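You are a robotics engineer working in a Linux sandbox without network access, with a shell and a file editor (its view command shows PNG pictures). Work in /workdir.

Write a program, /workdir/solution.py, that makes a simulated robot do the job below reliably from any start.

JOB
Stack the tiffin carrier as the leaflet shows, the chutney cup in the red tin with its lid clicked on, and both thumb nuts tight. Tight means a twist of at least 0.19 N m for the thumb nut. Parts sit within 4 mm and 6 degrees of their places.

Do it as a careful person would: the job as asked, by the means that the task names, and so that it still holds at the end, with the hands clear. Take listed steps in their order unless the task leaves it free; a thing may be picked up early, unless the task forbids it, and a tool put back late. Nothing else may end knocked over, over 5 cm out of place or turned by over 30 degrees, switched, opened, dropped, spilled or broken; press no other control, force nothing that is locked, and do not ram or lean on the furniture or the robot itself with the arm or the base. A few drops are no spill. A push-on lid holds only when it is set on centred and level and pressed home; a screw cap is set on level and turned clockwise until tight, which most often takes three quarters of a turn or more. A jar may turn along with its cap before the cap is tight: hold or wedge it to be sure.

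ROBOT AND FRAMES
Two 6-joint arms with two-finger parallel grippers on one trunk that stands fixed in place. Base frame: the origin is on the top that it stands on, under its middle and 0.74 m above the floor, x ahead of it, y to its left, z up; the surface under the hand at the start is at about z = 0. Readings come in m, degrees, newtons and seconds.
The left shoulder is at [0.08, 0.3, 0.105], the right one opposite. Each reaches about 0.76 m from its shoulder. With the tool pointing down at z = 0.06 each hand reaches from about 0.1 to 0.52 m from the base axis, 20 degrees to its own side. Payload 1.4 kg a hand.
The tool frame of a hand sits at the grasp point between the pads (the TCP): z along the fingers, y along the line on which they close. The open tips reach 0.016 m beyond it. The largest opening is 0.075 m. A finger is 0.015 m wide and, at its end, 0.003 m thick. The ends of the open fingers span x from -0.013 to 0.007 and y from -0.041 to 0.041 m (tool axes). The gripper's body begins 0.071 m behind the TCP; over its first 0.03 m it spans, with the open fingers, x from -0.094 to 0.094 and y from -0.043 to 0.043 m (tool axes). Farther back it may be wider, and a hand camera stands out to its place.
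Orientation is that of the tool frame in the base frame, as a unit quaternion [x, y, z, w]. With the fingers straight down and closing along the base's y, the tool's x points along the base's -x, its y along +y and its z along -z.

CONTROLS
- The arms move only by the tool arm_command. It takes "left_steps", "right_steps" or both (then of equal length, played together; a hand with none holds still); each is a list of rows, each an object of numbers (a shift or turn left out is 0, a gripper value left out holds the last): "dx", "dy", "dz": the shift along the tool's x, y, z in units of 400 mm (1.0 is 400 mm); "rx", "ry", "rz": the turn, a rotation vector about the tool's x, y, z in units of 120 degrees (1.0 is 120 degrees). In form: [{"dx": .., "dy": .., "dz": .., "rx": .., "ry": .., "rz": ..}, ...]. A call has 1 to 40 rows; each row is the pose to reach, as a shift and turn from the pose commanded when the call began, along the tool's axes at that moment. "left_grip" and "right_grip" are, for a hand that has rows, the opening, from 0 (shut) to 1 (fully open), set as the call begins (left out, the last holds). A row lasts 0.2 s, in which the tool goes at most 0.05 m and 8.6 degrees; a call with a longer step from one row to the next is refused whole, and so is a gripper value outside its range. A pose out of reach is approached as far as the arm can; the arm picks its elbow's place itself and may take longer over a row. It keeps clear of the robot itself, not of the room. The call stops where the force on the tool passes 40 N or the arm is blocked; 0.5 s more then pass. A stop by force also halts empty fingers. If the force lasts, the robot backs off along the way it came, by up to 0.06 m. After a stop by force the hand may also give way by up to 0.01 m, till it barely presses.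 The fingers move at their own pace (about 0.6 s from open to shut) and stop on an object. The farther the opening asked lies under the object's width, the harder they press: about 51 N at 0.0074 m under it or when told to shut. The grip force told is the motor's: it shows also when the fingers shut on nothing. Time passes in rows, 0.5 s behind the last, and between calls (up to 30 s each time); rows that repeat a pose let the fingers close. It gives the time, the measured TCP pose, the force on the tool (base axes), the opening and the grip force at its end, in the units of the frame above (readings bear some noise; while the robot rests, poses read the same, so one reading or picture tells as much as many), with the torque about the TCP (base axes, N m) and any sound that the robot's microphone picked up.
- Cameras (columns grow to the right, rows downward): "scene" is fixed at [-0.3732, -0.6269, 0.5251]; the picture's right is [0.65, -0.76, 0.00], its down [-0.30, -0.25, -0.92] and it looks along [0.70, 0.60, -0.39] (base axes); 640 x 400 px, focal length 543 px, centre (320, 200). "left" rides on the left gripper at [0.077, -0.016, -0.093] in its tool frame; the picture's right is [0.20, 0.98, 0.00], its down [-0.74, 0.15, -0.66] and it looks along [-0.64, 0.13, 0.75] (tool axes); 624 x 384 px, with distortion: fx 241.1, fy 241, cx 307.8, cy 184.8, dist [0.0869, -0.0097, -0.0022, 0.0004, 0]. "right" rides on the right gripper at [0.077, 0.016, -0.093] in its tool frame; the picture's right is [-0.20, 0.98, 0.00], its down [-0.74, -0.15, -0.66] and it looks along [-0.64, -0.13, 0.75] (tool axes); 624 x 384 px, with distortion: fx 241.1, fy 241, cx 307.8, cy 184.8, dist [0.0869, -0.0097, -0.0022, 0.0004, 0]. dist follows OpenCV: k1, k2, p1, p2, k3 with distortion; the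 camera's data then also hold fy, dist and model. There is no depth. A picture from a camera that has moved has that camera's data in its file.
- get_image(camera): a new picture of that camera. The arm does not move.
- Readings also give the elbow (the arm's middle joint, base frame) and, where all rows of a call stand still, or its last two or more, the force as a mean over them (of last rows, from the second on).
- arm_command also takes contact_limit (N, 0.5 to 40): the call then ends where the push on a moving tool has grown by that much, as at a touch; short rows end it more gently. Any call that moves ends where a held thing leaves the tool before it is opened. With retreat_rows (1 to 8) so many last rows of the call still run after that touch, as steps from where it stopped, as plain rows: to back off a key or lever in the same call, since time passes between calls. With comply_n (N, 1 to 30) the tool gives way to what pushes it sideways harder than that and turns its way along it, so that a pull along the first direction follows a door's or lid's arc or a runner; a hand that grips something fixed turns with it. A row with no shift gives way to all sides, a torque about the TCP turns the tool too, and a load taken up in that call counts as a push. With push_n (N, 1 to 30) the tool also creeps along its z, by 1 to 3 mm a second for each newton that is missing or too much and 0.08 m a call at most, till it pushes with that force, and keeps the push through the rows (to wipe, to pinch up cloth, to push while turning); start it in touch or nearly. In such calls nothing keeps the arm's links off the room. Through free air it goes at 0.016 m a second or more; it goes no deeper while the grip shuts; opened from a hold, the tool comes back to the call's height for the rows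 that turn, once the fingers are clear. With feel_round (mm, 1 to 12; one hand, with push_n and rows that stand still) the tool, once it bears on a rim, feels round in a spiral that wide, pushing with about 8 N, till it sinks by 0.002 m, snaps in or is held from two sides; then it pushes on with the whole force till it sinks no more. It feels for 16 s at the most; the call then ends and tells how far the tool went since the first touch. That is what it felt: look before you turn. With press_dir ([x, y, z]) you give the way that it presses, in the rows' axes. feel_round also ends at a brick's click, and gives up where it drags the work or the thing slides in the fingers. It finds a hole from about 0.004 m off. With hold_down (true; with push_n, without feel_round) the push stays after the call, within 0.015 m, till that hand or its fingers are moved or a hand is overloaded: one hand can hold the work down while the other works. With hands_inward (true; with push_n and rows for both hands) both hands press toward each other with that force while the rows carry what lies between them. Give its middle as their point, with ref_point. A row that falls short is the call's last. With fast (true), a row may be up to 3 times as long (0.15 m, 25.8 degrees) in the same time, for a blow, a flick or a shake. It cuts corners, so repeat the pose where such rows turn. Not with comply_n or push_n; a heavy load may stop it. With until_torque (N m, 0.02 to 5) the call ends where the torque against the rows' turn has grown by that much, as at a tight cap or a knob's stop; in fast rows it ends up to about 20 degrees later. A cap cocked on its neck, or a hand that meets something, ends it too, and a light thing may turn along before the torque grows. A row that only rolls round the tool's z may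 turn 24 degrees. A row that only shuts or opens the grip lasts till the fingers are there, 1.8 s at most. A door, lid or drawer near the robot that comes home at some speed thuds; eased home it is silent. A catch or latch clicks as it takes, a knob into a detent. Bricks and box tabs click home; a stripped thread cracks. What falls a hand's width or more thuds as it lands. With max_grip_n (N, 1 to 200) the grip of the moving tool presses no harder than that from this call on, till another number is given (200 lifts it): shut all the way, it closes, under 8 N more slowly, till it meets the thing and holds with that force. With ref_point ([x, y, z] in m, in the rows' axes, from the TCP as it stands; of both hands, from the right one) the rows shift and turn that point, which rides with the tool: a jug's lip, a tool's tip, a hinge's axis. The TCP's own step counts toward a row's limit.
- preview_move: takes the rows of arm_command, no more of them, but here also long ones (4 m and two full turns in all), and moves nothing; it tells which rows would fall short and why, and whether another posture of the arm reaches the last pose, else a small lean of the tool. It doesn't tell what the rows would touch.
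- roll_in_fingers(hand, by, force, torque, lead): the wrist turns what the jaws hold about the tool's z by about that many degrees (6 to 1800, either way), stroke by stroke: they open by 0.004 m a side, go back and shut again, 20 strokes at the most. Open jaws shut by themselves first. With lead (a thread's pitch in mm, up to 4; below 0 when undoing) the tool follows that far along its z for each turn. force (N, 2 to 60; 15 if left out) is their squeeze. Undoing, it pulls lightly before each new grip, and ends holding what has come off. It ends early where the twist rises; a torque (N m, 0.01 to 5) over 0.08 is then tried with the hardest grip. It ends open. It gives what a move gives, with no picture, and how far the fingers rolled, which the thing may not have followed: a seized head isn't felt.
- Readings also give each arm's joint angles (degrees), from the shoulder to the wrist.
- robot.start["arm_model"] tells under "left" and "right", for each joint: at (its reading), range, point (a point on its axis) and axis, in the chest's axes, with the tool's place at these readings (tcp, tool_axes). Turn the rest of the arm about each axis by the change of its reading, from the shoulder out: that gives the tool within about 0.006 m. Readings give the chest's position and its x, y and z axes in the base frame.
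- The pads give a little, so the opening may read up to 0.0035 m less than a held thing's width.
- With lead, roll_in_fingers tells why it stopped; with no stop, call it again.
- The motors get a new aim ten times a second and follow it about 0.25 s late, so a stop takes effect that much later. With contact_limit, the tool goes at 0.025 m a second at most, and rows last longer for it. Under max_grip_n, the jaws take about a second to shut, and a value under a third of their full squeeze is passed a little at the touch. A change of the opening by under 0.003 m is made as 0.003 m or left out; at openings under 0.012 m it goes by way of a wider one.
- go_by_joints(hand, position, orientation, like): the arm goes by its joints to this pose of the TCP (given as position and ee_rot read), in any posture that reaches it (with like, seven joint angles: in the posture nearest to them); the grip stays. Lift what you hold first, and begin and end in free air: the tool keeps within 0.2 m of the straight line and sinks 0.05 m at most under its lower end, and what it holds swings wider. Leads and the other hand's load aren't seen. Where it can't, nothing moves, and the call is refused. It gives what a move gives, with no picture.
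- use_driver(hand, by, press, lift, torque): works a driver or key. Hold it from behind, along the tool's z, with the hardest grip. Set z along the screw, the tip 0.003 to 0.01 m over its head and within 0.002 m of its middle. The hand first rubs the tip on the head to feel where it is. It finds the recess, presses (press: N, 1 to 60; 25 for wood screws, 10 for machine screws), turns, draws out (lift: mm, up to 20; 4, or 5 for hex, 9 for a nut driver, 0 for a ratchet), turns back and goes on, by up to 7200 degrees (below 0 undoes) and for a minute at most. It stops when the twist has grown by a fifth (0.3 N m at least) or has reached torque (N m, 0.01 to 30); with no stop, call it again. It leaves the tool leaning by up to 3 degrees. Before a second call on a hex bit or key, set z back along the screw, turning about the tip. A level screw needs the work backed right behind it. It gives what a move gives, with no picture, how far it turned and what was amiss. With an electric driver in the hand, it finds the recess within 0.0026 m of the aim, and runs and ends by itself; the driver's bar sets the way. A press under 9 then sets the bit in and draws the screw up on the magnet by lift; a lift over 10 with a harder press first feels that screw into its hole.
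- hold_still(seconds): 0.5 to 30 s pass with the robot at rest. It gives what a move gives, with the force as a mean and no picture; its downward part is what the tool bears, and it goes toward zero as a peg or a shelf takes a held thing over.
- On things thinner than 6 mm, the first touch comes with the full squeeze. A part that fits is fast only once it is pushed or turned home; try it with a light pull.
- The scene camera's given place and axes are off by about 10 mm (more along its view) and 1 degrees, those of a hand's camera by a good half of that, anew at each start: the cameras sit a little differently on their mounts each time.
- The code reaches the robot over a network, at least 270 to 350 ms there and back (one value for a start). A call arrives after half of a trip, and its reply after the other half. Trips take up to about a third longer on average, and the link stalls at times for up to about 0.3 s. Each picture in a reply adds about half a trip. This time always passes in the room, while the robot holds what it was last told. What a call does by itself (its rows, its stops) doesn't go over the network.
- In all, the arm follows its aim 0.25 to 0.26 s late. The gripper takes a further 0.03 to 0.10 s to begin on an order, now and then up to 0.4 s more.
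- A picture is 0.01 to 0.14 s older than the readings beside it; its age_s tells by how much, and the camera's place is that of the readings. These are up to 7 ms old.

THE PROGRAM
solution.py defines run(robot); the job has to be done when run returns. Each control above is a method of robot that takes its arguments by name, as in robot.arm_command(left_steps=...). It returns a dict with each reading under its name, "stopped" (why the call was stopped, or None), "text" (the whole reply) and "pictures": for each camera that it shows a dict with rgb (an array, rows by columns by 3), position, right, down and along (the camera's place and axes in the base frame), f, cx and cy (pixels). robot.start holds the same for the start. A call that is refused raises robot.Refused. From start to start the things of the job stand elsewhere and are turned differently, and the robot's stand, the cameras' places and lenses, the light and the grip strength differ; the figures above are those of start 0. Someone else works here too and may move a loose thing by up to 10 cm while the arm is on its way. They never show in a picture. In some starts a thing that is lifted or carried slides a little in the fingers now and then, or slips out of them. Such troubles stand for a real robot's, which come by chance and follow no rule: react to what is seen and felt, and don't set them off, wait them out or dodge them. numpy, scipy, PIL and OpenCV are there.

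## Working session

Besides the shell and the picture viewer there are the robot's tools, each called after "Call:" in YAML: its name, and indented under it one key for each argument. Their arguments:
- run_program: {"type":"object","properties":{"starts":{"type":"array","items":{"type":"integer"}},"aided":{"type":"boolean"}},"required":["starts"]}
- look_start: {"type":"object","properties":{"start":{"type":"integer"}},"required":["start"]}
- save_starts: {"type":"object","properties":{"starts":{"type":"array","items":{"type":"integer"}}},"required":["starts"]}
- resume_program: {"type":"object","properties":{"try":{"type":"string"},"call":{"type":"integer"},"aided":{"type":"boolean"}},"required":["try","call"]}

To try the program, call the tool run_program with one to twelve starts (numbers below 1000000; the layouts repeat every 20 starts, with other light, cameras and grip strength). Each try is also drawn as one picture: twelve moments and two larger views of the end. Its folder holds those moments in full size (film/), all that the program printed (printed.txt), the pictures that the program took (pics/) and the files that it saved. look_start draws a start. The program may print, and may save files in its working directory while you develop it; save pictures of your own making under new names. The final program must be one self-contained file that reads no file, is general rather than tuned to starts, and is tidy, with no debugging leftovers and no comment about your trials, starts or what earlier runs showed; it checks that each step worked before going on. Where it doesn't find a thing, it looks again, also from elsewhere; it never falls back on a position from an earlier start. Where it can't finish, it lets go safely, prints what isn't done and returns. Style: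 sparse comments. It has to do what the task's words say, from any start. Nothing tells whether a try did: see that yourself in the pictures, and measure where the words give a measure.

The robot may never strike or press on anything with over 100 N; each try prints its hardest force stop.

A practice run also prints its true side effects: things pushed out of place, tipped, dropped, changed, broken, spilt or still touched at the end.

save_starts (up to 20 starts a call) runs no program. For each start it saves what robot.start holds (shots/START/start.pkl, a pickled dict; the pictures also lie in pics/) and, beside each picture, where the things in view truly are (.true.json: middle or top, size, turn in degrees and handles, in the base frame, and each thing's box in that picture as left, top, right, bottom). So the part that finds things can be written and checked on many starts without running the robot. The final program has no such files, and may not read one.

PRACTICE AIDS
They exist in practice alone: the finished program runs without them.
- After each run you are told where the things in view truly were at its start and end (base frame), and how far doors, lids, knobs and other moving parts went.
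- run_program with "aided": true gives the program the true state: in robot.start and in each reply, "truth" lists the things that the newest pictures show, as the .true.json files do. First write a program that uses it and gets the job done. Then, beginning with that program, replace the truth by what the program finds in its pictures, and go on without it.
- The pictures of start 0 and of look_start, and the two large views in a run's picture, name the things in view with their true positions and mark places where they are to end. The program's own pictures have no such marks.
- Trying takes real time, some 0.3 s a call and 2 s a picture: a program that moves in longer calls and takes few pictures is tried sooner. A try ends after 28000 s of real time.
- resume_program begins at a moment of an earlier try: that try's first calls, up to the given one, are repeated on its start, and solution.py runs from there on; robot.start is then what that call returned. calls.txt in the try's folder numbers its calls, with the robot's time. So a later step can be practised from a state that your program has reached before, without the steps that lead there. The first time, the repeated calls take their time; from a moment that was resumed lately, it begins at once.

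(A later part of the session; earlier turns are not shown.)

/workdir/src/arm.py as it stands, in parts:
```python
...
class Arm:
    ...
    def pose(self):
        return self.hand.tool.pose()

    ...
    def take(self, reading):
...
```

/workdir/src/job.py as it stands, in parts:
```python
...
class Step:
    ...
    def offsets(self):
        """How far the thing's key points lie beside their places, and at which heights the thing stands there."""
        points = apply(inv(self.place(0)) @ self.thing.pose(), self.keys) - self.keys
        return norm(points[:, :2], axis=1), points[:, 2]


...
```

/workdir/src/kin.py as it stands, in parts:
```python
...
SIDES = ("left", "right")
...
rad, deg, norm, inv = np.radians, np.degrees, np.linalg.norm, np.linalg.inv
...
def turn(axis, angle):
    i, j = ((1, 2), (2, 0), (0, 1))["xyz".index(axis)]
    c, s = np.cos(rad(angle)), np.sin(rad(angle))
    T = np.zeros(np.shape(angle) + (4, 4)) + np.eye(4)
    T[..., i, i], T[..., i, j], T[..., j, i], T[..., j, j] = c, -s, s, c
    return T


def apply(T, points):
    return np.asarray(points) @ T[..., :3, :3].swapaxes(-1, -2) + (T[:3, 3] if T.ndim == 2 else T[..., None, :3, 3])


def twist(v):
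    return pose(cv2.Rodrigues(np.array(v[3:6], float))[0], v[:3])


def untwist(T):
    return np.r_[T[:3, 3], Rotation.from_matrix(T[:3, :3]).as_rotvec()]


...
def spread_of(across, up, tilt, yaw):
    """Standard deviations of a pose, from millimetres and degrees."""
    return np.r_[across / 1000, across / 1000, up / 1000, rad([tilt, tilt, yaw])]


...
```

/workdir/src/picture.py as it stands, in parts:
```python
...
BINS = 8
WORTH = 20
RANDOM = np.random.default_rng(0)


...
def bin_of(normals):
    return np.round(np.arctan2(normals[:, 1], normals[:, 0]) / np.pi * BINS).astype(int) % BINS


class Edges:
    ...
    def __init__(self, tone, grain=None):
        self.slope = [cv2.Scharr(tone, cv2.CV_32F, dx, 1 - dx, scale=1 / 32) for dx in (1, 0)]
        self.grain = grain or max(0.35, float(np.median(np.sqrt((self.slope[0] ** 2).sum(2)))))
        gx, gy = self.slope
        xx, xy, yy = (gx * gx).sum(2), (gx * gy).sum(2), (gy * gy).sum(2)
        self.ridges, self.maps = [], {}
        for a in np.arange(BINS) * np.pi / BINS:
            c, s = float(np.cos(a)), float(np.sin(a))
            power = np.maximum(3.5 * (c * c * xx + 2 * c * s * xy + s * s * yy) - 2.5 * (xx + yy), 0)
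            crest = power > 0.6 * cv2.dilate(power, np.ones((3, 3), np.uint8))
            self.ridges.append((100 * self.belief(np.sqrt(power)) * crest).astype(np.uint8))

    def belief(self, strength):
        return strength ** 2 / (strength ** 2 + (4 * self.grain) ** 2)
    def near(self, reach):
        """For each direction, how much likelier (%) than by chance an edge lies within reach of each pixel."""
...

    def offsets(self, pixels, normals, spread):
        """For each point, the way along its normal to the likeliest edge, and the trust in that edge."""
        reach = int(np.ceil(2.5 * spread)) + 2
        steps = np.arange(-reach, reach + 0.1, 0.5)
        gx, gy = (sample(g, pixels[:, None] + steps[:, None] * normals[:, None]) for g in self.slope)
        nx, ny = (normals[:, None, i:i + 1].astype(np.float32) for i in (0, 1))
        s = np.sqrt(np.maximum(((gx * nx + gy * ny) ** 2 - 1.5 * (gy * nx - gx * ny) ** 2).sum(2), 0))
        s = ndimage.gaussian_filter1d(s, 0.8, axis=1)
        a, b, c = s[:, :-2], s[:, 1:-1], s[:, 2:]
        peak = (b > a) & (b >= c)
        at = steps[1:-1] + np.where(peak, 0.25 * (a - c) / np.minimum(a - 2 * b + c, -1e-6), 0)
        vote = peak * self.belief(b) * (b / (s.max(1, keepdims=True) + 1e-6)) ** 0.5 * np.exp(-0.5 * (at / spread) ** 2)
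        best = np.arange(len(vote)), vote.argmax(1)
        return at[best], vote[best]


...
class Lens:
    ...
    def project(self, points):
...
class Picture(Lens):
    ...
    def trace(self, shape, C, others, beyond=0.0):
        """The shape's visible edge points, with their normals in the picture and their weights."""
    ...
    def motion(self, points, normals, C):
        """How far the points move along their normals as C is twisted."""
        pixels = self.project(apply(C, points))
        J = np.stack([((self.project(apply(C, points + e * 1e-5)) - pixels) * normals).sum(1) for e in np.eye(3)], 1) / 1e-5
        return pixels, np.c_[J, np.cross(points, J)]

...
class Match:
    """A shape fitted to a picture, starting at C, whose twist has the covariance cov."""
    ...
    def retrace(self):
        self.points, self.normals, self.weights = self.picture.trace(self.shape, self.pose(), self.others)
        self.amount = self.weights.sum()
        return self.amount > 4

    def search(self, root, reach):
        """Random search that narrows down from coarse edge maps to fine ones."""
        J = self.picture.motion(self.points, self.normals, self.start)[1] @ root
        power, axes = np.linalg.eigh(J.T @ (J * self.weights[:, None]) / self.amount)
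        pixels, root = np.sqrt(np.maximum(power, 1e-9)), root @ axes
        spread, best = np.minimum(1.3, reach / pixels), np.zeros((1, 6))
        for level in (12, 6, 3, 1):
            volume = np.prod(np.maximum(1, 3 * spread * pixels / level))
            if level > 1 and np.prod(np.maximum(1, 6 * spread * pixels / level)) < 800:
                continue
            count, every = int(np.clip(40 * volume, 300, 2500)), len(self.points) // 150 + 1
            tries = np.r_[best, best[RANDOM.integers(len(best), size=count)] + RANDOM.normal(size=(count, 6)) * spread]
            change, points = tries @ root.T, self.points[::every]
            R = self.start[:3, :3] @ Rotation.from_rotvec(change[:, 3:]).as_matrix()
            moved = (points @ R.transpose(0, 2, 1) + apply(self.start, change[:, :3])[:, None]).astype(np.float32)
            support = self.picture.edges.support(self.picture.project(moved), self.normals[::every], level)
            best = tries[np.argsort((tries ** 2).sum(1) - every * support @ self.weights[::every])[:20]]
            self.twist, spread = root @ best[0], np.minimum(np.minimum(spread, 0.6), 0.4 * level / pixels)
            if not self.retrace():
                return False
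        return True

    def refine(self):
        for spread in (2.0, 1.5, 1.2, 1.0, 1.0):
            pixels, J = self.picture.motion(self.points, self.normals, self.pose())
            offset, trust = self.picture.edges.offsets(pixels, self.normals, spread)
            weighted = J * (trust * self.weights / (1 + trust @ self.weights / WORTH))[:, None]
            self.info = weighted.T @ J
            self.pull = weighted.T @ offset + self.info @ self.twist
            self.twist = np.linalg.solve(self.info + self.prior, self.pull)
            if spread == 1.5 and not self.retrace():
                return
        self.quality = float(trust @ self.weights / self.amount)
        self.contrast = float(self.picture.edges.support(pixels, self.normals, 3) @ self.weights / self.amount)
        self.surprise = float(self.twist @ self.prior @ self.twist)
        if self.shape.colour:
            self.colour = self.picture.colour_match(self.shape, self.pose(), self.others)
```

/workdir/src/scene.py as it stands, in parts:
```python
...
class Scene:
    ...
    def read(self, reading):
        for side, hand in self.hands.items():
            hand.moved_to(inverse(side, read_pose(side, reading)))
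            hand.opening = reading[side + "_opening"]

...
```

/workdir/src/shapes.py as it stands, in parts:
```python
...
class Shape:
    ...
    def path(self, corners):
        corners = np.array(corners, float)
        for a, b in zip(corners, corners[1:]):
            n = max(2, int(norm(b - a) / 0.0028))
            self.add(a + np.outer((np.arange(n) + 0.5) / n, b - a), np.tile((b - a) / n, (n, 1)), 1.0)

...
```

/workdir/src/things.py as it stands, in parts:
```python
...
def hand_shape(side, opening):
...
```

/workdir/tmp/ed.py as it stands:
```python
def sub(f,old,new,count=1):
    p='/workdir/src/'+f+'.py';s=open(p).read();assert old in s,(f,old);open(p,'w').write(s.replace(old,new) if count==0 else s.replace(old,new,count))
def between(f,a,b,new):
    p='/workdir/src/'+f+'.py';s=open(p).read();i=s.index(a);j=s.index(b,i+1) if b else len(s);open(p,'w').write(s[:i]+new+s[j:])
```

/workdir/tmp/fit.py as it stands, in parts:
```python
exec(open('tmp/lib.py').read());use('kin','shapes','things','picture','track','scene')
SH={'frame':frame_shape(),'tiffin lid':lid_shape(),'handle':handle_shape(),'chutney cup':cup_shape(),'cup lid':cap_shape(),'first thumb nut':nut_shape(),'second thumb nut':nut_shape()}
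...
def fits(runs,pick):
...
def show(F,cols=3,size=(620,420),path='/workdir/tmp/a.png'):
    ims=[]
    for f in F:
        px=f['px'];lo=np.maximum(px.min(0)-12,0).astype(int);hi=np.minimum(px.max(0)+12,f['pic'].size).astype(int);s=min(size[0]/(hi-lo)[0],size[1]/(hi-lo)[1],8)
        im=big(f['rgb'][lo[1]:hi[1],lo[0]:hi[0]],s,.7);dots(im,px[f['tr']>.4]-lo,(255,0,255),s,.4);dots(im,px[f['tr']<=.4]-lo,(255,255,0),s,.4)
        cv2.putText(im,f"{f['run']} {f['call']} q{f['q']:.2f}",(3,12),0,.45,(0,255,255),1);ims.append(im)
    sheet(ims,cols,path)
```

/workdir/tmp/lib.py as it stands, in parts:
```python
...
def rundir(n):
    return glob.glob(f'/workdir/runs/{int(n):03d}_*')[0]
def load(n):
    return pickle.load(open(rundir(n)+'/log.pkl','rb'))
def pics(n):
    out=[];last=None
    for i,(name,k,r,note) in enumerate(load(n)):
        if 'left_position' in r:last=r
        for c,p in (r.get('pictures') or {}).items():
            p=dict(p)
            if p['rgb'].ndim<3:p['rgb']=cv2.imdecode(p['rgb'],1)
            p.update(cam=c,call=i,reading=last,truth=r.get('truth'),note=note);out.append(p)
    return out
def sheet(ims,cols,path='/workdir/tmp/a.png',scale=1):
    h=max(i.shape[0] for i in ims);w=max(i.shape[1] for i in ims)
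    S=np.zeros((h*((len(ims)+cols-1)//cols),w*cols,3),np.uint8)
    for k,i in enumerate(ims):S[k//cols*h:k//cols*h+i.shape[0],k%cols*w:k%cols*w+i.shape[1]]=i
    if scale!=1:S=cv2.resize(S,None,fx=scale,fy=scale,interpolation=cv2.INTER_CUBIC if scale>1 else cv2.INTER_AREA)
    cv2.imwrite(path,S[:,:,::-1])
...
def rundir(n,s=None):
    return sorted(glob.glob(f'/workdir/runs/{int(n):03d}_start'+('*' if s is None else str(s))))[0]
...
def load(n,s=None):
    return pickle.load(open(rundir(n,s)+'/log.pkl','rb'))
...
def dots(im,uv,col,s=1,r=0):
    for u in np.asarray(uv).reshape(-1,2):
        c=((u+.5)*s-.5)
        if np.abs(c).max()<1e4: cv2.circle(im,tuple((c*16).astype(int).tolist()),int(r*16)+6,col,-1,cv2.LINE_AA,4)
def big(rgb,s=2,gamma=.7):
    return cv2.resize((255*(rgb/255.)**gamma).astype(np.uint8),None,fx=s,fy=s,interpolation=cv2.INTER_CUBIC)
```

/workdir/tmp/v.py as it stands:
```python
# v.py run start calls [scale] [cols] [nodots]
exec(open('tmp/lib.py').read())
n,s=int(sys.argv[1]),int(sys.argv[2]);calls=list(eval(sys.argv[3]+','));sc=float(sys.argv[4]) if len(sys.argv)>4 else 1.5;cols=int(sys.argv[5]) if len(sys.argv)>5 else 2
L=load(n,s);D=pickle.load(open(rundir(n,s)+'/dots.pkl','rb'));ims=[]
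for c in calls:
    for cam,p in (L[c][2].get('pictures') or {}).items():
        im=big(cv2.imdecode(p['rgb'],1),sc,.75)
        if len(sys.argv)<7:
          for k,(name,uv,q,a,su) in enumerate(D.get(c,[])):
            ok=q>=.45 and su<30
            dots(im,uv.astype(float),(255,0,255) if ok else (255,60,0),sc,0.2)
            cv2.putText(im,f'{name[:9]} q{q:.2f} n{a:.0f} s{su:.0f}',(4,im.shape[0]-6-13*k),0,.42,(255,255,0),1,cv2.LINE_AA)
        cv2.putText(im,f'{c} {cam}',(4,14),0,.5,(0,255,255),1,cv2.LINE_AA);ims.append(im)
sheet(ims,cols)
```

```bash
cd /workdir; cat > tmp/tr.sh <<'EOF'
# tr.sh run start [grep pattern] [tail n] [width]
grep -E "${3:-.}" runs/$(printf %03d $1)_start$2/trace.txt | grep -v "^ *File\|^    [ a-zA-Z~^]" | sed 's/  */ /g; s/\[ /[/g; s/ \]/]/g' | tail -${4:-40} | cut -c1-${5:-240}
EOF
echo S3; sh tmp/tr.sh 13 3 'inspect|grasp|lifted|vantage|miss|short' 40 210; echo S0; sh tmp/tr.sh 13 0 'miss' 30
```

```text
S3
 38 125.9 grasp right green tin off [-0.2 -0.2 -0.3 -0.2 -0.3 0.1] lean 30 open 24.5 [446.2 -481.1 3.1 -85. 0.3] [445, -482, 4, 52, -84, 0]
 41 129.4 lifted right green tin off [-2.3 -0.2 1.4 1.5 -0.6 3.9] lean 30 open 2.9 [444.7 -478.2 51.7 -80.9 1.1] [444, -479, 50, 101, -83, 1]
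 41 129.4 vantage left doubt 1.01 [1 1 0 0] [34.9 266.8 -76.1]
 46 146.2 inspect green tin rel [-3.5 -2.5 222.3 -0.4 0.4 1.9] sd [0.4 0.5 0.6 0.3 0.3 0.7] keys [5.4 3.3 222.7 221.8] | est [356.7 -89.4 222.3 -83.2 1.] [353, -88, 219, 270, -89, 1] | base [358.6 -91.3 0. -85.
 49 151.4 inspect green tin rel [-1.6 -1.2 220.7 -1. -0.4 0.2] sd [0.4 0.5 0.5 0.3 0.3 0.6] keys [2. 1.9 220.2 221.2] | est [358.5 -91.1 220.8 -84.8 1.2] [355, -89, 219, 268, -91, 0] | base [358.8 -91.3 0.1 -85
 52 156.5 inspect green tin rel [-0.8 -1.7 222.9 -0.3 -0.1 0.] sd [0.3 0.4 0.4 0.3 0.3 0.6] keys [1.8 1.8 222.8 223.] | est [358.2 -91.9 223. -84.9 0.6] [354, -91, 221, 270, -91, 0] | base [358.9 -91.2 0.1 -84.
 56 163.3 inspect green tin rel [-1.8 -0.6 181.7 -0.2 -0.1 0.3] sd [0.4 0.4 0.5 0.3 0.3 0.6] keys [2.1 1.9 181.6 181.8] | est [359.1 -90.4 181.8 -84.6 0.5] [355, -89, 180, 229, -90, 0] | base [359.1 -91.1 0.1 -
 59 168.6 inspect green tin rel [-1.4 -0.1 182.3 0. 0. 0.4] sd [0.3 0.4 0.5 0.3 0.3 0.6] keys [1.5 1.4 182.3 182.3] | est [359.8 -90.6 182.4 -84.5 0.4] [356, -90, 181, 231, -90, 1] | base [359.2 -90.9 0.1 -84.9
 62 173.7 inspect green tin rel [0.5 1.1 183.4 0.2 -0.3 -0.1] sd [0.3 0.4 0.4 0.3 0.3 0.6] keys [1.1 1. 183.1 183.7] | est [361.2 -92.4 183.5 -84.9 0.1] [357, -92, 182, 232, -91, 1] | base [359.2 -90.9 0.1 -84.
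 65 178.8 inspect green tin rel [-0.5 0.1 182.9 -0.2 -0.2 -0.1] sd [0.3 0.4 0.4 0.3 0.3 0.6] keys [0.7 0.7 182.7 183.1] | est [360.2 -91.3 183. -84.9 0.4] [356, -91, 181, 231, -91, 1] | base [359.3 -90.8 0.1 -8
 68 183.7 inspect green tin rel [-0.1 -0.7 182.4 -0. -0.1 0.1] sd [0.3 0.4 0.4 0.3 0.3 0.6] keys [0.8 0.6 182.2 182.5] | est [359.4 -91.8 182.5 -84.8 0.3] [355, -91, 181, 230, -91, 1] | base [359.4 -90.8 0.1 -8
 71 188.7 inspect green tin rel [-0.6 -0.1 182.7 0. -0.1 0.3] sd [0.3 0.4 0.4 0.3 0.3 0.6] keys [0.8 0.7 182.6 182.9] | est [360. -91.2 182.8 -84.5 0.3] [356, -91, 181, 231, -91, 1] | base [359.4 -90.8 0.1 -84.
 74 193.2 inspect green tin rel [-1.7 2.2 180.5 2. 0.4 1.7] sd [0.4 0.5 0.5 0.4 0.4 0.8] keys [1.7 3.2 180.9 180.] | est [362.1 -90.1 180.7 -83.1 2.1] [357, -90, 176, 232, -91, 3] | base [359.7 -90.9 0.2 -84.8 
 78 199.5 inspect green tin rel [-1.3 -0.8 180.2 -0.1 1.5 -0.4] sd [0.4 0.4 0.5 0.3 0.3 0.6] keys [0.4 1.3 181.9 178.5] | est [359.1 -90.7 180.5 -85.3 1.8] [355, -90, 175, 232, -95, 3] | base [359.7 -90.8 0.3 -
 81 204.8 inspect green tin rel [0.5 1.4 181.8 0.5 0.2 -0.3] sd [0.4 0.4 0.5 0.3 0.3 0.6] keys [1.6 0.9 182. 181.6] | est [361.6 -92.1 182.1 -85.2 0.7] [357, -92, 179, 232, -95, 2] | base [359.7 -90.7 0.3 -84.8
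 84 209.9 inspect green tin rel [-0.5 -0.1 181.7 0. 0.2 -0.3] sd [0.4 0.4 0.5 0.3 0.3 0.6] keys [0.5 0.6 181.9 181.5] | est [360.1 -91.2 182.1 -85.1 0.5] [356, -90, 180, 231, -94, 1] | base [359.7 -90.7 0.4 -84
 87 214.4 inspect green tin rel [-2.7 1.1 173.9 1. 1.1 -0.8] sd [0.5 0.5 0.5 0.4 0.4 0.7] keys [2.4 2. 175.3 172.6] | est [361. -89. 174.5 -85.3 1.7] [356, -89, 170, 226, -94, 2] | base [359.8 -90.8 0.6 -84.5 0
 91 220.6 inspect green tin rel [-0.6 -0.9 182.4 -0.1 0.2 -0.3] sd [0.4 0.5 0.5 0.3 0.3 0.6] keys [0.7 1.3 182.7 182.2] | est [358.9 -91.1 183. -84.6 0.5] [355, -91, 181, 232, -94, 1] | base [359.6 -90.8 0.6 -8
 94 225.7 inspect green tin rel [-0.1 0.3 182.9 -0.1 -0.3 0.] sd [0.4 0.4 0.5 0.3 0.3 0.6] keys [0.5 0.5 182.5 183.3] | est [360.2 -91.4 183.5 -84.1 0.2] [356, -91, 182, 232, -93, 1] | base [359.5 -90.7 0.6 -84
 97 230.1 inspect green tin rel [-1.4 2.5 178.7 1. 0.4 0.5] sd [0.5 0.5 0.6 0.4 0.4 0.7] keys [1.8 2.7 179.2 178.3] | est [362.1 -90.1 179.5 -83.4 1.2] [357, -90, 176, 232, -93, 3] | base [359.4 -90.8 0.7 -83.9
 101 236.2 inspect green tin rel [0.1 -0.2 182.2 0.3 0.1 -0.4] sd [0.4 0.5 0.6 0.3 0.3 0.6] keys [0.1 0.8 182.3 182.1] | est [359.6 -91.8 183. -84.2 0.4] [355, -91, 181, 232, -94, 1] | base [359.2 -90.8 0.8 -83
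 104 241.3 inspect green tin rel [-1.1 -0.4 182.5 0.1 0.4 -0.3] sd [0.4 0.4 0.5 0.3 0.3 0.6] keys [0.8 1.2 182.9 182.1] | est [359.3 -90.5 183.4 -84.1 0.6] [355, -90, 181, 233, -93, 1] | base [359.1 -90.7 0.9 -
 107 246.4 inspect green tin rel [0.5 -0.4 183. 0.1 -0.3 0.] sd [0.4 0.4 0.5 0.3 0.3 0.6] keys [0.6 0.5 182.7 183.3] | est [359.5 -92. 184. -83.8 0.1] [355, -92, 183, 232, -93, 1] | base [359.1 -90.7 0.9 -83.8 
 110 250.9 inspect green tin rel [-0.6 1.7 178.9 2.1 0.5 -0.1] sd [0.5 0.5 0.6 0.4 0.4 0.7] keys [0.6 0.5 179.5 178.3] | est [361.6 -90.8 180. -83.9 2.] [356, -91, 176, 232, -93, 3] | base [359.1 -90.7 1.1 -83.
 114 257.1 inspect green tin rel [-0.2 0.3 181.7 -0.2 0.1 0.1] sd [0.4 0.5 0.5 0.3 0.3 0.6] keys [0.3 0.5 181.9 181.5] | est [360.3 -91.2 182.9 -83.7 0.7] [356, -91, 182, 231, -93, 1] | base [359. -90.7 1.2 -83
 117 261.5 inspect green tin rel [-1.3 2.4 179.1 1.4 0.8 0.1] sd [0.5 0.5 0.6 0.4 0.4 0.7] keys [1.6 1.9 180. 178.2] | est [362.2 -90. 180.3 -83.7 1.6] [357, -90, 177, 232, -93, 2] | base [359.1 -90.8 1.2 -83.8
S0
 10 24.0 miss right frame n=164 q=0.44 s=8
 16 42.9 miss right yellow tin n=93 q=0.40 s=0
 16 42.9 miss right tiffin lid n=53 q=0.36 s=0
 20 52.7 miss right yellow tin n=110 q=0.33 s=1
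 20 52.7 miss right tiffin lid n=57 q=0.38 s=1
 20 52.7 miss right frame n=12 q=0.38 s=0
 33 102.6 miss right yellow tin n=72 q=0.40 s=0
 33 102.6 miss right tiffin lid n=89 q=0.37 s=0
 33 102.6 miss right frame n=24 q=0.23 s=2
 33 102.6 miss right yellow tin n=28 q=0.24 s=0
 33 102.6 miss right frame n=163 q=0.43 s=5
 33 102.6 miss right yellow tin n=94 q=0.40 s=0
 33 102.6 miss right tiffin lid n=54 q=0.36 s=1
 33 102.6 miss right yellow tin n=110 q=0.32 s=2
 33 102.6 miss right tiffin lid n=57 q=0.38 s=1
 33 102.6 miss right yellow tin n=72 q=0.39 s=0
 33 102.6 miss right tiffin lid n=89 q=0.36 s=1
 33 102.6 miss right frame n=25 q=0.19 s=4
```

```bash
cd /workdir; python tmp/v.py 13 3 "70,71,116,117" 1.5 2
```

```text
(no output)
```

View /workdir/tmp/a.png

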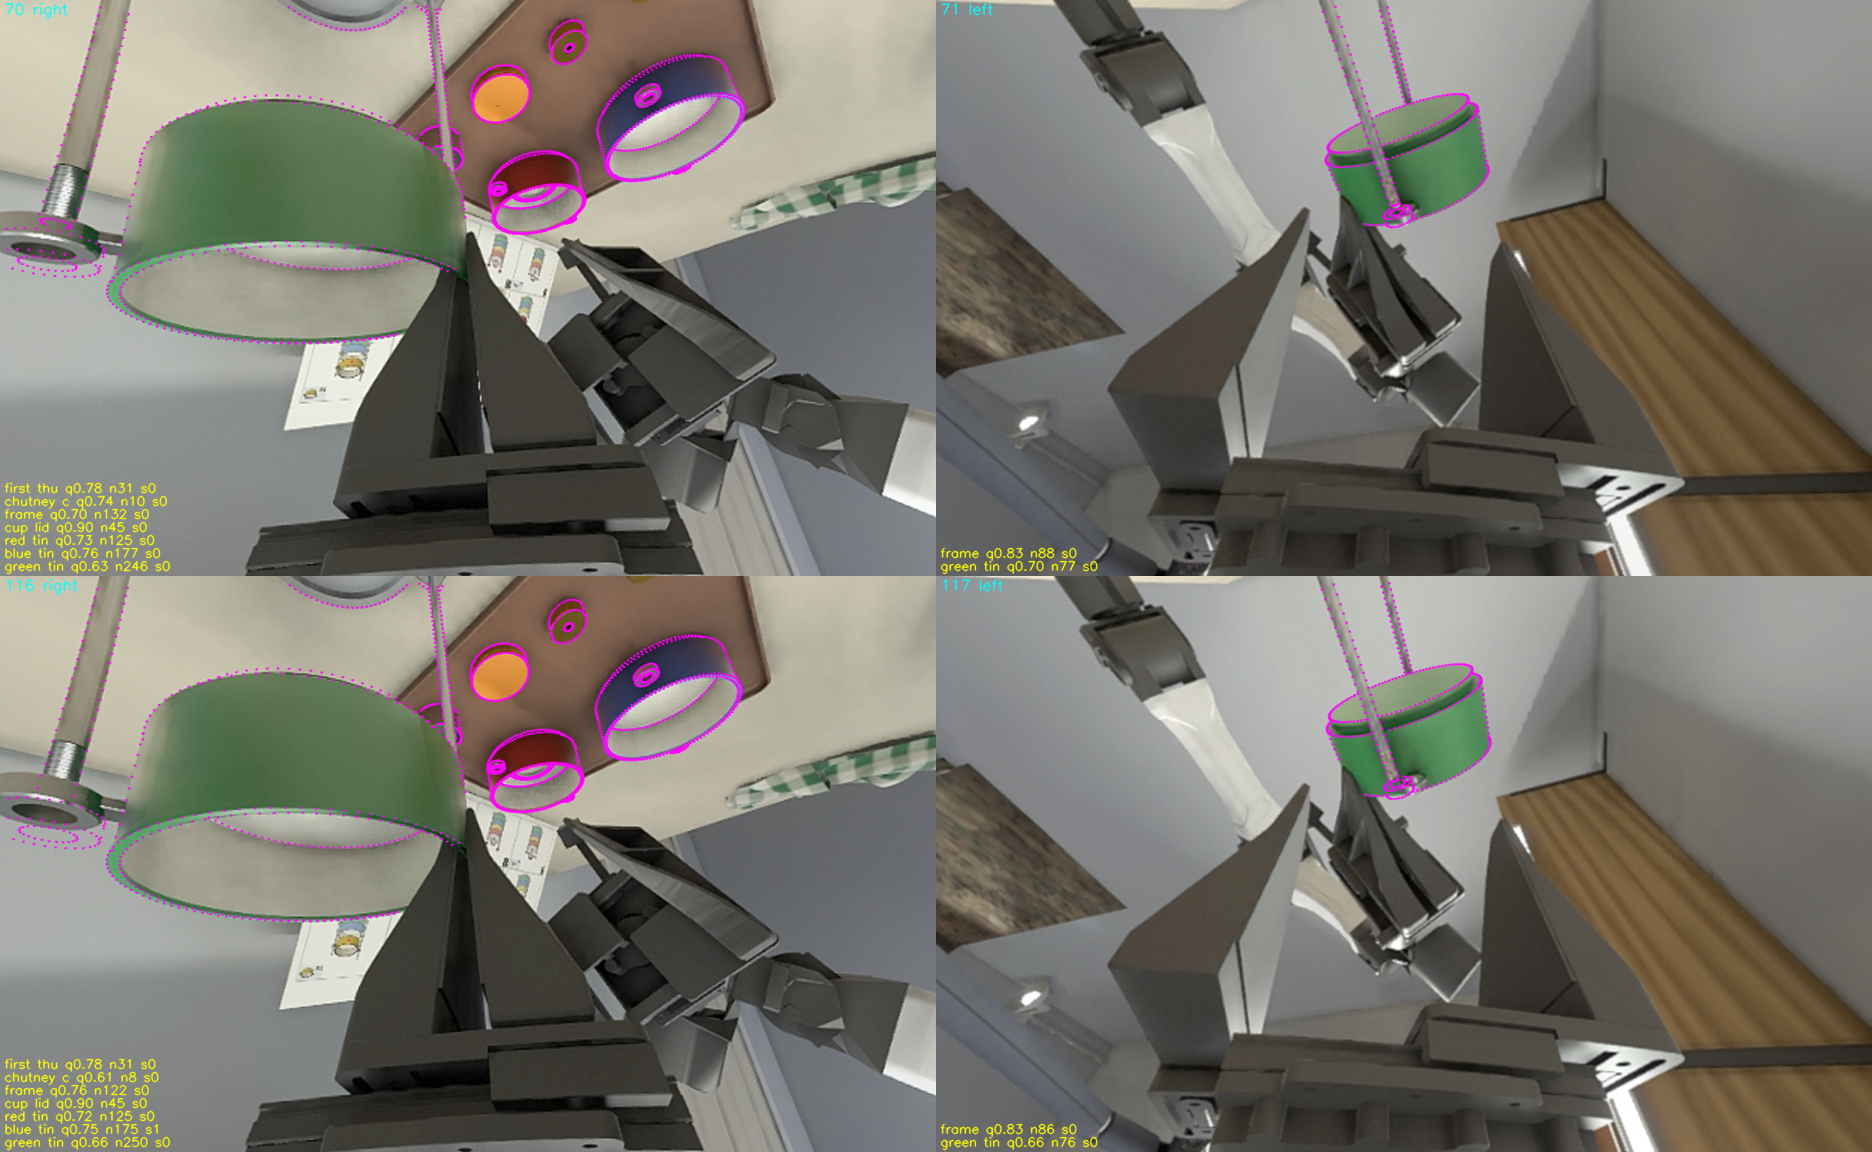

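```bash
cd /workdir; cat > tmp/z.py <<'EOF'
# z.py run start "call:x:y,..." [half] [scale] [cols]  zoomed crops, with and without dots
exec(open('tmp/lib.py').read())
n,s=int(sys.argv[1]),int(sys.argv[2]);h=int(sys.argv[4]) if len(sys.argv)>4 else 60;sc=float(sys.argv[5]) if len(sys.argv)>5 else 3;cols=int(sys.argv[6]) if len(sys.argv)>6 else 4
L=load(n,s);D=pickle.load(open(rundir(n,s)+'/dots.pkl','rb'));ims=[]
for item in sys.argv[3].split(','):
    c,x,y=map(int,item.split(':'))
    for cam,p in (L[c][2].get('pictures') or {}).items():
        im=big(cv2.imdecode(p['rgb'],1),sc,.75)
        for k,(name,uv,q,a,su) in enumerate(D.get(c,[])):
            dots(im,uv.astype(float),(255,0,255) if q>=.45 and su<30 else (255,60,0),sc,0.12)
        x0=int(np.clip(x-h,0,624-2*h)*sc);y0=int(np.clip(y-h,0,384-2*h)*sc);im=im[y0:y0+int(2*h*sc),x0:x0+int(2*h*sc)].copy()
        cv2.putText(im,f'{c} {cam}',(4,14),0,.5,(0,255,255),1,cv2.LINE_AA);ims.append(im)
sheet(ims,cols)
EOF
sed -n 40,70p tmp/lib.py; sed -n 34,50p runs/013_start3/calls.txt | tr '\n' ';'; python tmp/z.py 13 3 "37:60:150,41:60:150,45:60:150,55:60:150" 70 3 4
```

```text
    return pose(Rotation.from_matrix(np.c_[p['right'],p['down'],p['along']]).as_matrix(),p['position'])
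def dots(im,uv,col,s=1,r=0):
    for u in np.asarray(uv).reshape(-1,2):
        c=((u+.5)*s-.5)
        if np.abs(c).max()<1e4: cv2.circle(im,tuple((c*16).astype(int).tolist()),int(r*16)+6,col,-1,cv2.LINE_AA,4)
def big(rgb,s=2,gamma=.7):
    return cv2.resize((255*(rgb/255.)**gamma).astype(np.uint8),None,fx=s,fy=s,interpolation=cv2.INTER_CUBIC)
34 118.0 s arm_command;35 118.4 s get_image;36 122.7 s arm_command;37 123.0 s get_image;38 125.9 s arm_command;39 127.1 s arm_command;40 129.4 s arm_command;41 129.8 s get_image;42 137.6 s arm_command;43 138.0 s get_image;44 146.2 s arm_command;45 146.5 s get_image;46 147.3 s get_image;47 151.4 s arm_command;48 151.8 s get_image;49 152.6 s get_image;50 156.5 s arm_command;
```

View /workdir/tmp/a.png

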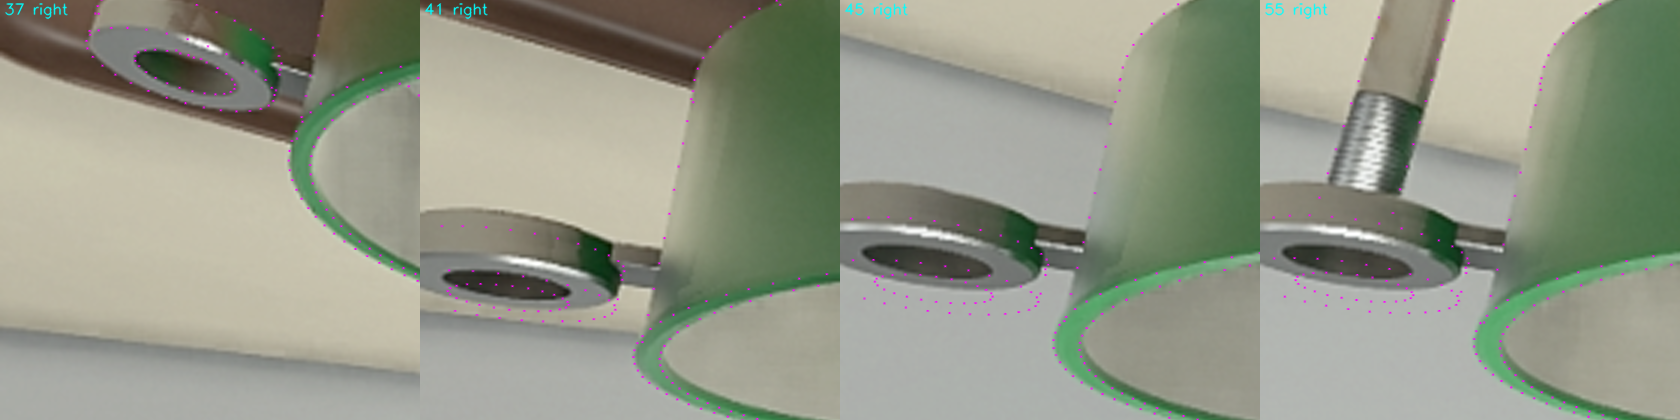

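```bash
cd /workdir; cat tmp/fit.py | head -50; sh tmp/tr.sh 13 5 'grasp|lifted' 40 210;  sh tmp/tr.sh 13 7 'grasp|lifted' 40 210
```

```text
exec(open('tmp/lib.py').read());use('kin','shapes','things','picture','track','scene')
SH={'frame':frame_shape(),'tiffin lid':lid_shape(),'handle':handle_shape(),'chutney cup':cup_shape(),'cup lid':cap_shape(),'first thumb nut':nut_shape(),'second thumb nut':nut_shape()}
for c in('green','blue','yellow','red'):SH[c+' tin']=tin_shape(c)
def fits(runs,pick):
    out=[]
    for n,s in runs:
        L=load(n,s);P={}
        for f in pickle.load(open(rundir(n,s)+'/fits.pkl','rb')):
            if f['name']=='fingers' or not L[f['call']][2].get('pictures') or f['side'] not in L[f['call']][2]['pictures'] or f['call']<33 or not pick(f):continue
            if f['call'] not in P:
                p=dict(L[f['call']][2]['pictures'][f['side']]);p['rgb']=cv2.imdecode(p['rgb'],1);P[f['call']]=Picture(p),p['rgb']
            f=dict(f,run=(n,s),pic=P[f['call']][0],rgb=P[f['call']][1]);f['oth']=[(hand_shape(k,f['openings'][k]) if k in SIDES else SH[k],D) for k,D in f['others']];out.append(f)
    return out
def fit_dims(F,make,p,free,its=6,wide=spread_of(1.5,1.5,1.2,1.5),prior=.0007):
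    p0=dict(p)
    for it in range(its):
        sh=make(**p);var=[make(**dict(p,**{k:p[k]+1e-7})) for k in free];H=np.eye(len(free))/prior**2;g=np.array([p0[k]-p[k] for k in free])/prior**2;Q=[]
        for f in F:
            if it in(0,2):
                m=max((Match(f['pic'],sh,f['C'],np.diag(wide**2),f['oth']) for _ in range(3)),key=lambda m:m.quality);f['C']=m.pose()
            pic,C=f['pic'],f['C'];eye=inv(C)[:3,3];pts,tan,w=sh.outline(eye);vis=pic.visible(pts,sh,C,f['oth'])
            P,N,W=pic.trace(sh,C,f['oth'])
            if len(P)<8:continue
            px,J=pic.motion(P,N,C);off,tr=pic.edges.offsets(px,N,1.5 if it<3 else 1.)
            Jp=np.stack([((pic.project(apply(C,v.outline(eye)[0][vis]))-px)*N).sum(1)/1e-7 for v in var],1)
            w=tr*W/(1+tr@W/60)*4;A=(J*w[:,None]).T@J+np.diag(wide**-2)*.1;B=(J*w[:,None]).T@Jp;a=(J*w[:,None]).T@off
            H+=(Jp*w[:,None]).T@Jp-B.T@np.linalg.solve(A,B);g+=(Jp*w[:,None]).T@off-B.T@np.linalg.solve(A,a);f['_']=A,B,a;f['q']=tr@W/W.sum();Q.append(f['q']);f['px']=px;f['tr']=tr
        d=np.linalg.solve(H,g)
        for k,x in zip(free,d):p[k]+=x
        for f in F:
            if '_' in f:A,B,a=f['_'];f['C']=f['C']@twist(np.linalg.solve(A,a-B@d))
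    print('q',np.round(np.percentile(Q,[10,50,90]),2),len(Q),{k:f'{p[k]*1000:.2f}±{s*1000:.2f}' for k,s in zip(free,np.sqrt(np.diag(inv(H))))})
    return p
def show(F,cols=3,size=(620,420),path='/workdir/tmp/a.png'):
    ims=[]
    for f in F:
        px=f['px'];lo=np.maximum(px.min(0)-12,0).astype(int);hi=np.minimum(px.max(0)+12,f['pic'].size).astype(int);s=min(size[0]/(hi-lo)[0],size[1]/(hi-lo)[1],8)
        im=big(f['rgb'][lo[1]:hi[1],lo[0]:hi[0]],s,.7);dots(im,px[f['tr']>.4]-lo,(255,0,255),s,.4);dots(im,px[f['tr']<=.4]-lo,(255,255,0),s,.4)
        cv2.putText(im,f"{f['run']} {f['call']} q{f['q']:.2f}",(3,12),0,.45,(0,255,255),1);ims.append(im)
    sheet(ims,cols,path)
 39 129.7 grasp right green tin off [0.5 -1.6 0. 0.2 -0.1 0.1] lean 30 open 24.6 [394.2 -395. 3. -82.9 0.6] [395, -395, 4, 52, -84, 0]
 42 133.2 lifted right green tin off [-0.6 1.6 1.7 -0.5 -0.4 -0.9] lean 30 open 3.1 [387.8 -395.4 52.6 -84.5 1.3] [389, -396, 52, 102, -85, 1]
 79 208.4 grasp left blue tin off [0. -0.3 0.3 0.2 0.4 0.4] lean 35 open 24.2 [227.4 267.1 6.6 -22.2 0.9] [226, 269, 3, 55, 157, 1]
 82 212.0 lifted left blue tin off [-0.3 -1.6 1.1 -0. 0.3 0.3] lean 35 open 2.7 [224.9 268.3 59.4 -22. 1.5] [224, 271, 55, 107, 156, 1]
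 166 369.8 grasp right yellow tin off [-2.4 1.6 -2.1 -1.2 -0.3 0.8] lean 30 open 23.8 [246.4 -221.4 4.9 88.7 0.4] [246, -221, 4, 52, -91, 0]
 169 373.3 lifted right yellow tin off [-0.7 1.6 -4.2 2.1 -1.6 0.5] lean 30 open 2.0 [245.1 -222.8 51.2 90.3 2.7] [243, -223, 49, 102, -92, 1]
 39 133.3 grasp right green tin off [-1.8 -0.3 -1. 0. 0.1 0.] lean 30 open 23.9 [390.6 -518.8 3.7 -86. 0.6] [392, -520, 4, 52, -86, 0]
 42 136.9 lifted right green tin off [-0.1 1.7 -1.6 0.4 -0.2 0.] lean 30 open 3.1 [388. -517.5 48.8 -86.1 2.2] [390, -520, 45, 99, -88, 2]
 82 228.9 grasp right blue tin off [4.6 1.2 4.4 -0.3 0.2 0.6] lean 35 open 23.6 [250.3 173.6 4. 84.2 0.7] [248, 170, 4, 52, -95, 0]
 85 232.6 lifted right blue tin off [5.7 0.9 2.4 1. 0.1 0.2] lean 35 open 3.6 [248.4 173.8 69.8 84.5 1.7] [247, 168, 69, 119, -95, 1]
```

```bash
cd /workdir; cat > tmp/b1.py <<'EOF'
exec(open('tmp/fit.py').read())
import os,time
def score(m):
    if m.amount<8:return -1
    px=m.picture.project(apply(m.pose(),m.points));o,t=m.picture.edges.offsets(px,m.normals,1.0);return t@m.weights-.35*m.amount
if not os.path.exists('tmp/bench.pkl'):
    rng=np.random.default_rng(1)
    F=fits([(13,3),(13,5),(13,7),(12,5)],lambda f:f['n']>40 and (('tin' in f['name'] and norm(f['C'][:3,3])<.3 and (f['camera']@f['C'])[2,3]>.03) or f['name']=='frame' and norm(f['C'][:3,3])<.36) and rng.random()<.16)
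    out=[]
    for f in F:
        sh=SH[f['name']];best=None
        for i in range(10):
            m=Match(f['pic'],sh,(f['C'] if best is None or i%2 else best.pose())@turn('z',rng.normal()*4*('tin' in f['name'])),np.diag(spread_of(1.5,1.5,1,2)**2),f['oth'])
            if best is None or score(m)>score(best):best=m
        out.append(dict({k:v for k,v in f.items() if k not in('pic','oth')},best=best.pose(),score=score(best),info=best.info))
    pickle.dump(out,open('tmp/bench.pkl','wb'))
F=pickle.load(open('tmp/bench.pkl','rb'));rng=np.random.default_rng(2);R={}
S=spread_of(*eval(sys.argv[1]))
for f in F:
    pic=Picture(dict(load(*f['run'])[f['call']][2]['pictures'][f['side']],rgb=f['rgb'])) if 'lens' not in f else Picture(dict(f['lens'],rgb=f['rgb']))
    if 'lens' not in f:f['lens']=dict(f=pic.focal[0],fy=pic.focal[1],cx=pic.centre[0],cy=pic.centre[1],dist=pic.dist);dirty=1
    oth=[(hand_shape(k,f['openings'][k]) if k in SIDES else SH[k],D) for k,D in f['others']];[pic.edges.near(l) for l in(1,3,6,12)]
    kind=f['name'][-3:]+(' near' if norm(f['C'][:3,3])<.17 else ' far');s=S*(np.r_[1,1,.3,.3,.3,1] if f['name']=='frame' else 1)
    for i in range(4):
        t=time.time();m=Match(pic,SH[f['name']],f['best']@twist(rng.normal(size=6)*s),np.diag(s**2),oth);t=time.time()-t
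        d=untwist(inv(f['best'])@m.pose());R.setdefault(kind,[]).append((np.sqrt(d@f['info']@d),score(m)-f['score'],t,abs(deg(d[5]))))
if 'dirty' in dir():pickle.dump(F,open('tmp/bench.pkl','wb'))
for k,v in R.items():
    v=np.array(v);print(k,len(v),'far off %.2f'%np.mean(v[:,0]>4),'worse %.2f'%np.mean(v[:,1]<-4),'better %.2f'%np.mean(v[:,1]>3),'yaw>1.5: %.2f'%np.mean(v[:,3]>1.5),'t %.3f'%v[:,2].mean())
EOF
export OMP_NUM_THREADS=1; time python tmp/b1.py "2,2,3,3"; python tmp/b1.py "1,1,.8,.8"
```

```text
tin near 48 far off 0.71 worse 0.58 better 0.06 yaw>1.5: 0.54 t 0.037
ame far 100 far off 0.18 worse 0.21 better 0.00 yaw>1.5: 0.37 t 0.020
tin far 60 far off 0.18 worse 0.25 better 0.00 yaw>1.5: 0.28 t 0.027
tin near 48 far off 0.29 worse 0.38 better 0.00 yaw>1.5: 0.08 t 0.028
ame far 100 far off 0.00 worse 0.02 better 0.00 yaw>1.5: 0.01 t 0.015
tin far 60 far off 0.00 worse 0.10 better 0.00 yaw>1.5: 0.02 t 0.021
real	0m27.878s
user	0m26.684s
sys	0m0.968s
```

```bash
cd /workdir; cp src/picture.py tmp/picture_old.py; cat > tmp/e1.py <<'EOF'
exec(open('tmp/ed.py').read())
between('picture','    def search(self, root, reach):','    def refine(self):','''    def pixels_at(self, twists, points):
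        R = self.start[:3, :3] @ Rotation.from_rotvec(twists[:, 3:]).as_matrix()
        return self.picture.project((points @ R.transpose(0, 2, 1) + apply(self.start, twists[:, :3])[:, None]).astype(np.float32))

    def ranked(self, tries, root, level):
        every = len(self.points) // (150 if level > 1 else 300) + 1
        support = self.picture.edges.support(self.pixels_at(tries @ root.T, self.points[::every]), self.normals[::every], level)
        return tries[np.argsort((tries ** 2).sum(1) * (1 if level > 1 else 0.5) - every * support @ self.weights[::every])]

    def snap(self, tries, root):
        """Pull each of the tries onto the edges next to it."""
        every = len(self.points) // 150 + 1
        points, normals, weights = self.points[::every], self.normals[::every], self.weights[::every] * every
        J = self.picture.motion(points, normals, self.pose())[1] @ root
        for spread in SNAPS:
            offset, trust = self.picture.edges.nearest(self.pixels_at(tries @ root.T, points), normals, spread)
            weighted = (trust * weights / spread ** 2)[..., None] * J
            pull = (weighted * offset[..., None]).sum(1) - tries
            tries = tries + np.linalg.solve(weighted.swapaxes(1, 2) @ J + np.eye(6), pull[..., None])[..., 0]
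        return tries

    def search(self, root, reach):
        """Random search on coarse edge maps, then hops from one close fit to the next."""
        J = self.picture.motion(self.points, self.normals, self.start)[1] @ root
        power, axes = np.linalg.eigh(J.T @ (J * self.weights[:, None]) / self.amount)
        pixels, root = np.sqrt(np.maximum(power, 1e-9)), root @ axes
        spread = widest = np.minimum(1.3, reach / pixels)
        best = np.zeros((1, 6))
        for level in (12, 6, 3):
            if np.prod(np.maximum(1, 6 * spread * pixels / level)) > 800 or level == 3:
                count = int(np.clip(40 * np.prod(np.maximum(1, 3 * spread * pixels / level)), 200, 2500))
                tries = best[RANDOM.integers(len(best), size=count)] + RANDOM.normal(size=(count, 6)) * spread
                best = self.ranked(np.r_[best, tries], root, level)[:ELITE]
                self.twist, spread = root @ best[0], np.minimum(np.minimum(spread, 0.6), 0.4 * level / pixels)
                if not self.retrace():
                    return False
        spin = inv(root)[:, 5] * norm(root[5]) * (np.isinf(reach))
        for i in range(HOPS):
            best = self.ranked(np.r_[best[:1], self.snap(best, root)], root, 1)
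            self.twist = root @ best[0]
            if not self.retrace():
                return False
            hops = RANDOM.normal(size=(ELITE, 6)) * np.minimum(widest, HOP / pixels) * RANDOM.uniform(0.3, 1, (ELITE, 1))
            best = best[0] + np.r_[[np.zeros(6)], hops, np.outer(np.linspace(-3, 3, 12) + RANDOM.normal() * 0.2, spin)]
        return True

''')
sub('picture','''    def offsets(self, pixels''','''    def nearest(self, pixels, normals, spread):
        """Like offsets, but coarse, and for many sets of points at once."""
        steps = (np.linspace(-2, 2, 11) * spread).astype(np.float32)
        rows, columns = self.ridges.shape[1:]
        u, v = (np.clip(pixels[..., i, None] + (0.5 + normals[:, i, None] * steps).astype(np.float32), 0, size - 1).astype(np.int32)
                for i, size in enumerate((columns, rows)))
        votes = self.ridges.take((bin_of(normals)[:, None].astype(np.int32) * rows + v) * columns + u) * (np.exp(-0.5 * (steps / spread) ** 2) / 100)
        votes *= votes
        return votes @ steps / (votes.sum(-1) + 1e-6), np.sqrt(votes.max(-1))

    def offsets(self, pixels''')
sub('picture','''crest).astype(np.uint8))
''','''crest).astype(np.uint8))
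        self.ridges = np.array(self.ridges)
''')
sub('picture','WORTH = 20\n','WORTH = 20\nELITE, HOPS, HOP, SNAPS = 24, 4, 4, (4, 3, 2, 1.3, 1)\n')
EOF
python tmp/e1.py; sed -i 's/^S=spread_of/exec(sys.argv[2] if len(sys.argv)>2 else "");S=spread_of/' tmp/b1.py; export OMP_NUM_THREADS=1; python tmp/b1.py "2,2,3,3" & python tmp/b1.py "1,1,.8,.8" > tmp/o2; wait; cat tmp/o2
```

```text
tin near 48 far off 0.27 worse 0.10 better 0.15 yaw>1.5: 0.29 t 0.063
ame far 100 far off 0.03 worse 0.09 better 0.00 yaw>1.5: 0.33 t 0.041
tin far 60 far off 0.05 worse 0.10 better 0.00 yaw>1.5: 0.17 t 0.053
tin near 48 far off 0.15 worse 0.19 better 0.04 yaw>1.5: 0.08 t 0.051
ame far 100 far off 0.01 worse 0.03 better 0.00 yaw>1.5: 0.01 t 0.040
tin far 60 far off 0.02 worse 0.12 better 0.00 yaw>1.5: 0.02 t 0.051
```

```bash
cd /workdir; export OMP_NUM_THREADS=1; rm tmp/bench.pkl; python tmp/b1.py "2,2,3,3"; python tmp/b1.py "2,2,3,3" "HOPS=8" & python tmp/b1.py "2,2,3,3" "HOPS=6;ELITE=40;HOP=6" > tmp/o2; wait; cat tmp/o2; cat > tmp/b2.py <<'EOF'
exec(open('tmp/fit.py').read())
F=[f for f in pickle.load(open('tmp/bench.pkl','rb')) if 'tin' in f['name'] and norm(f['C'][:3,3])<.17][::2][:6]
for f in F:
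    f['pic']=pic=Picture(dict(f['lens'],rgb=f['rgb']));oth=[(hand_shape(k,f['openings'][k]) if k in SIDES else SH[k],D) for k,D in f['others']]
    P,N,W=pic.trace(SH[f['name']],f['best'],oth);f['px']=pic.project(apply(f['best'],P));f['tr']=pic.edges.offsets(f['px'],N,1.)[1];f['q']=f['tr']@W/W.sum()
show(F)
EOF
python tmp/b2.py
```

```text
tin near 48 far off 0.15 worse 0.12 better 0.00 yaw>1.5: 0.25 t 0.060
ame far 100 far off 0.03 worse 0.09 better 0.00 yaw>1.5: 0.34 t 0.041
tin far 60 far off 0.07 worse 0.10 better 0.00 yaw>1.5: 0.18 t 0.053
tin near 48 far off 0.06 worse 0.06 better 0.00 yaw>1.5: 0.25 t 0.090
ame far 100 far off 0.04 worse 0.11 better 0.00 yaw>1.5: 0.33 t 0.066
tin far 60 far off 0.07 worse 0.08 better 0.00 yaw>1.5: 0.17 t 0.084
tin near 48 far off 0.23 worse 0.23 better 0.00 yaw>1.5: 0.31 t 0.085
ame far 100 far off 0.02 worse 0.09 better 0.00 yaw>1.5: 0.32 t 0.062
tin far 60 far off 0.05 worse 0.08 better 0.00 yaw>1.5: 0.15 t 0.079
```

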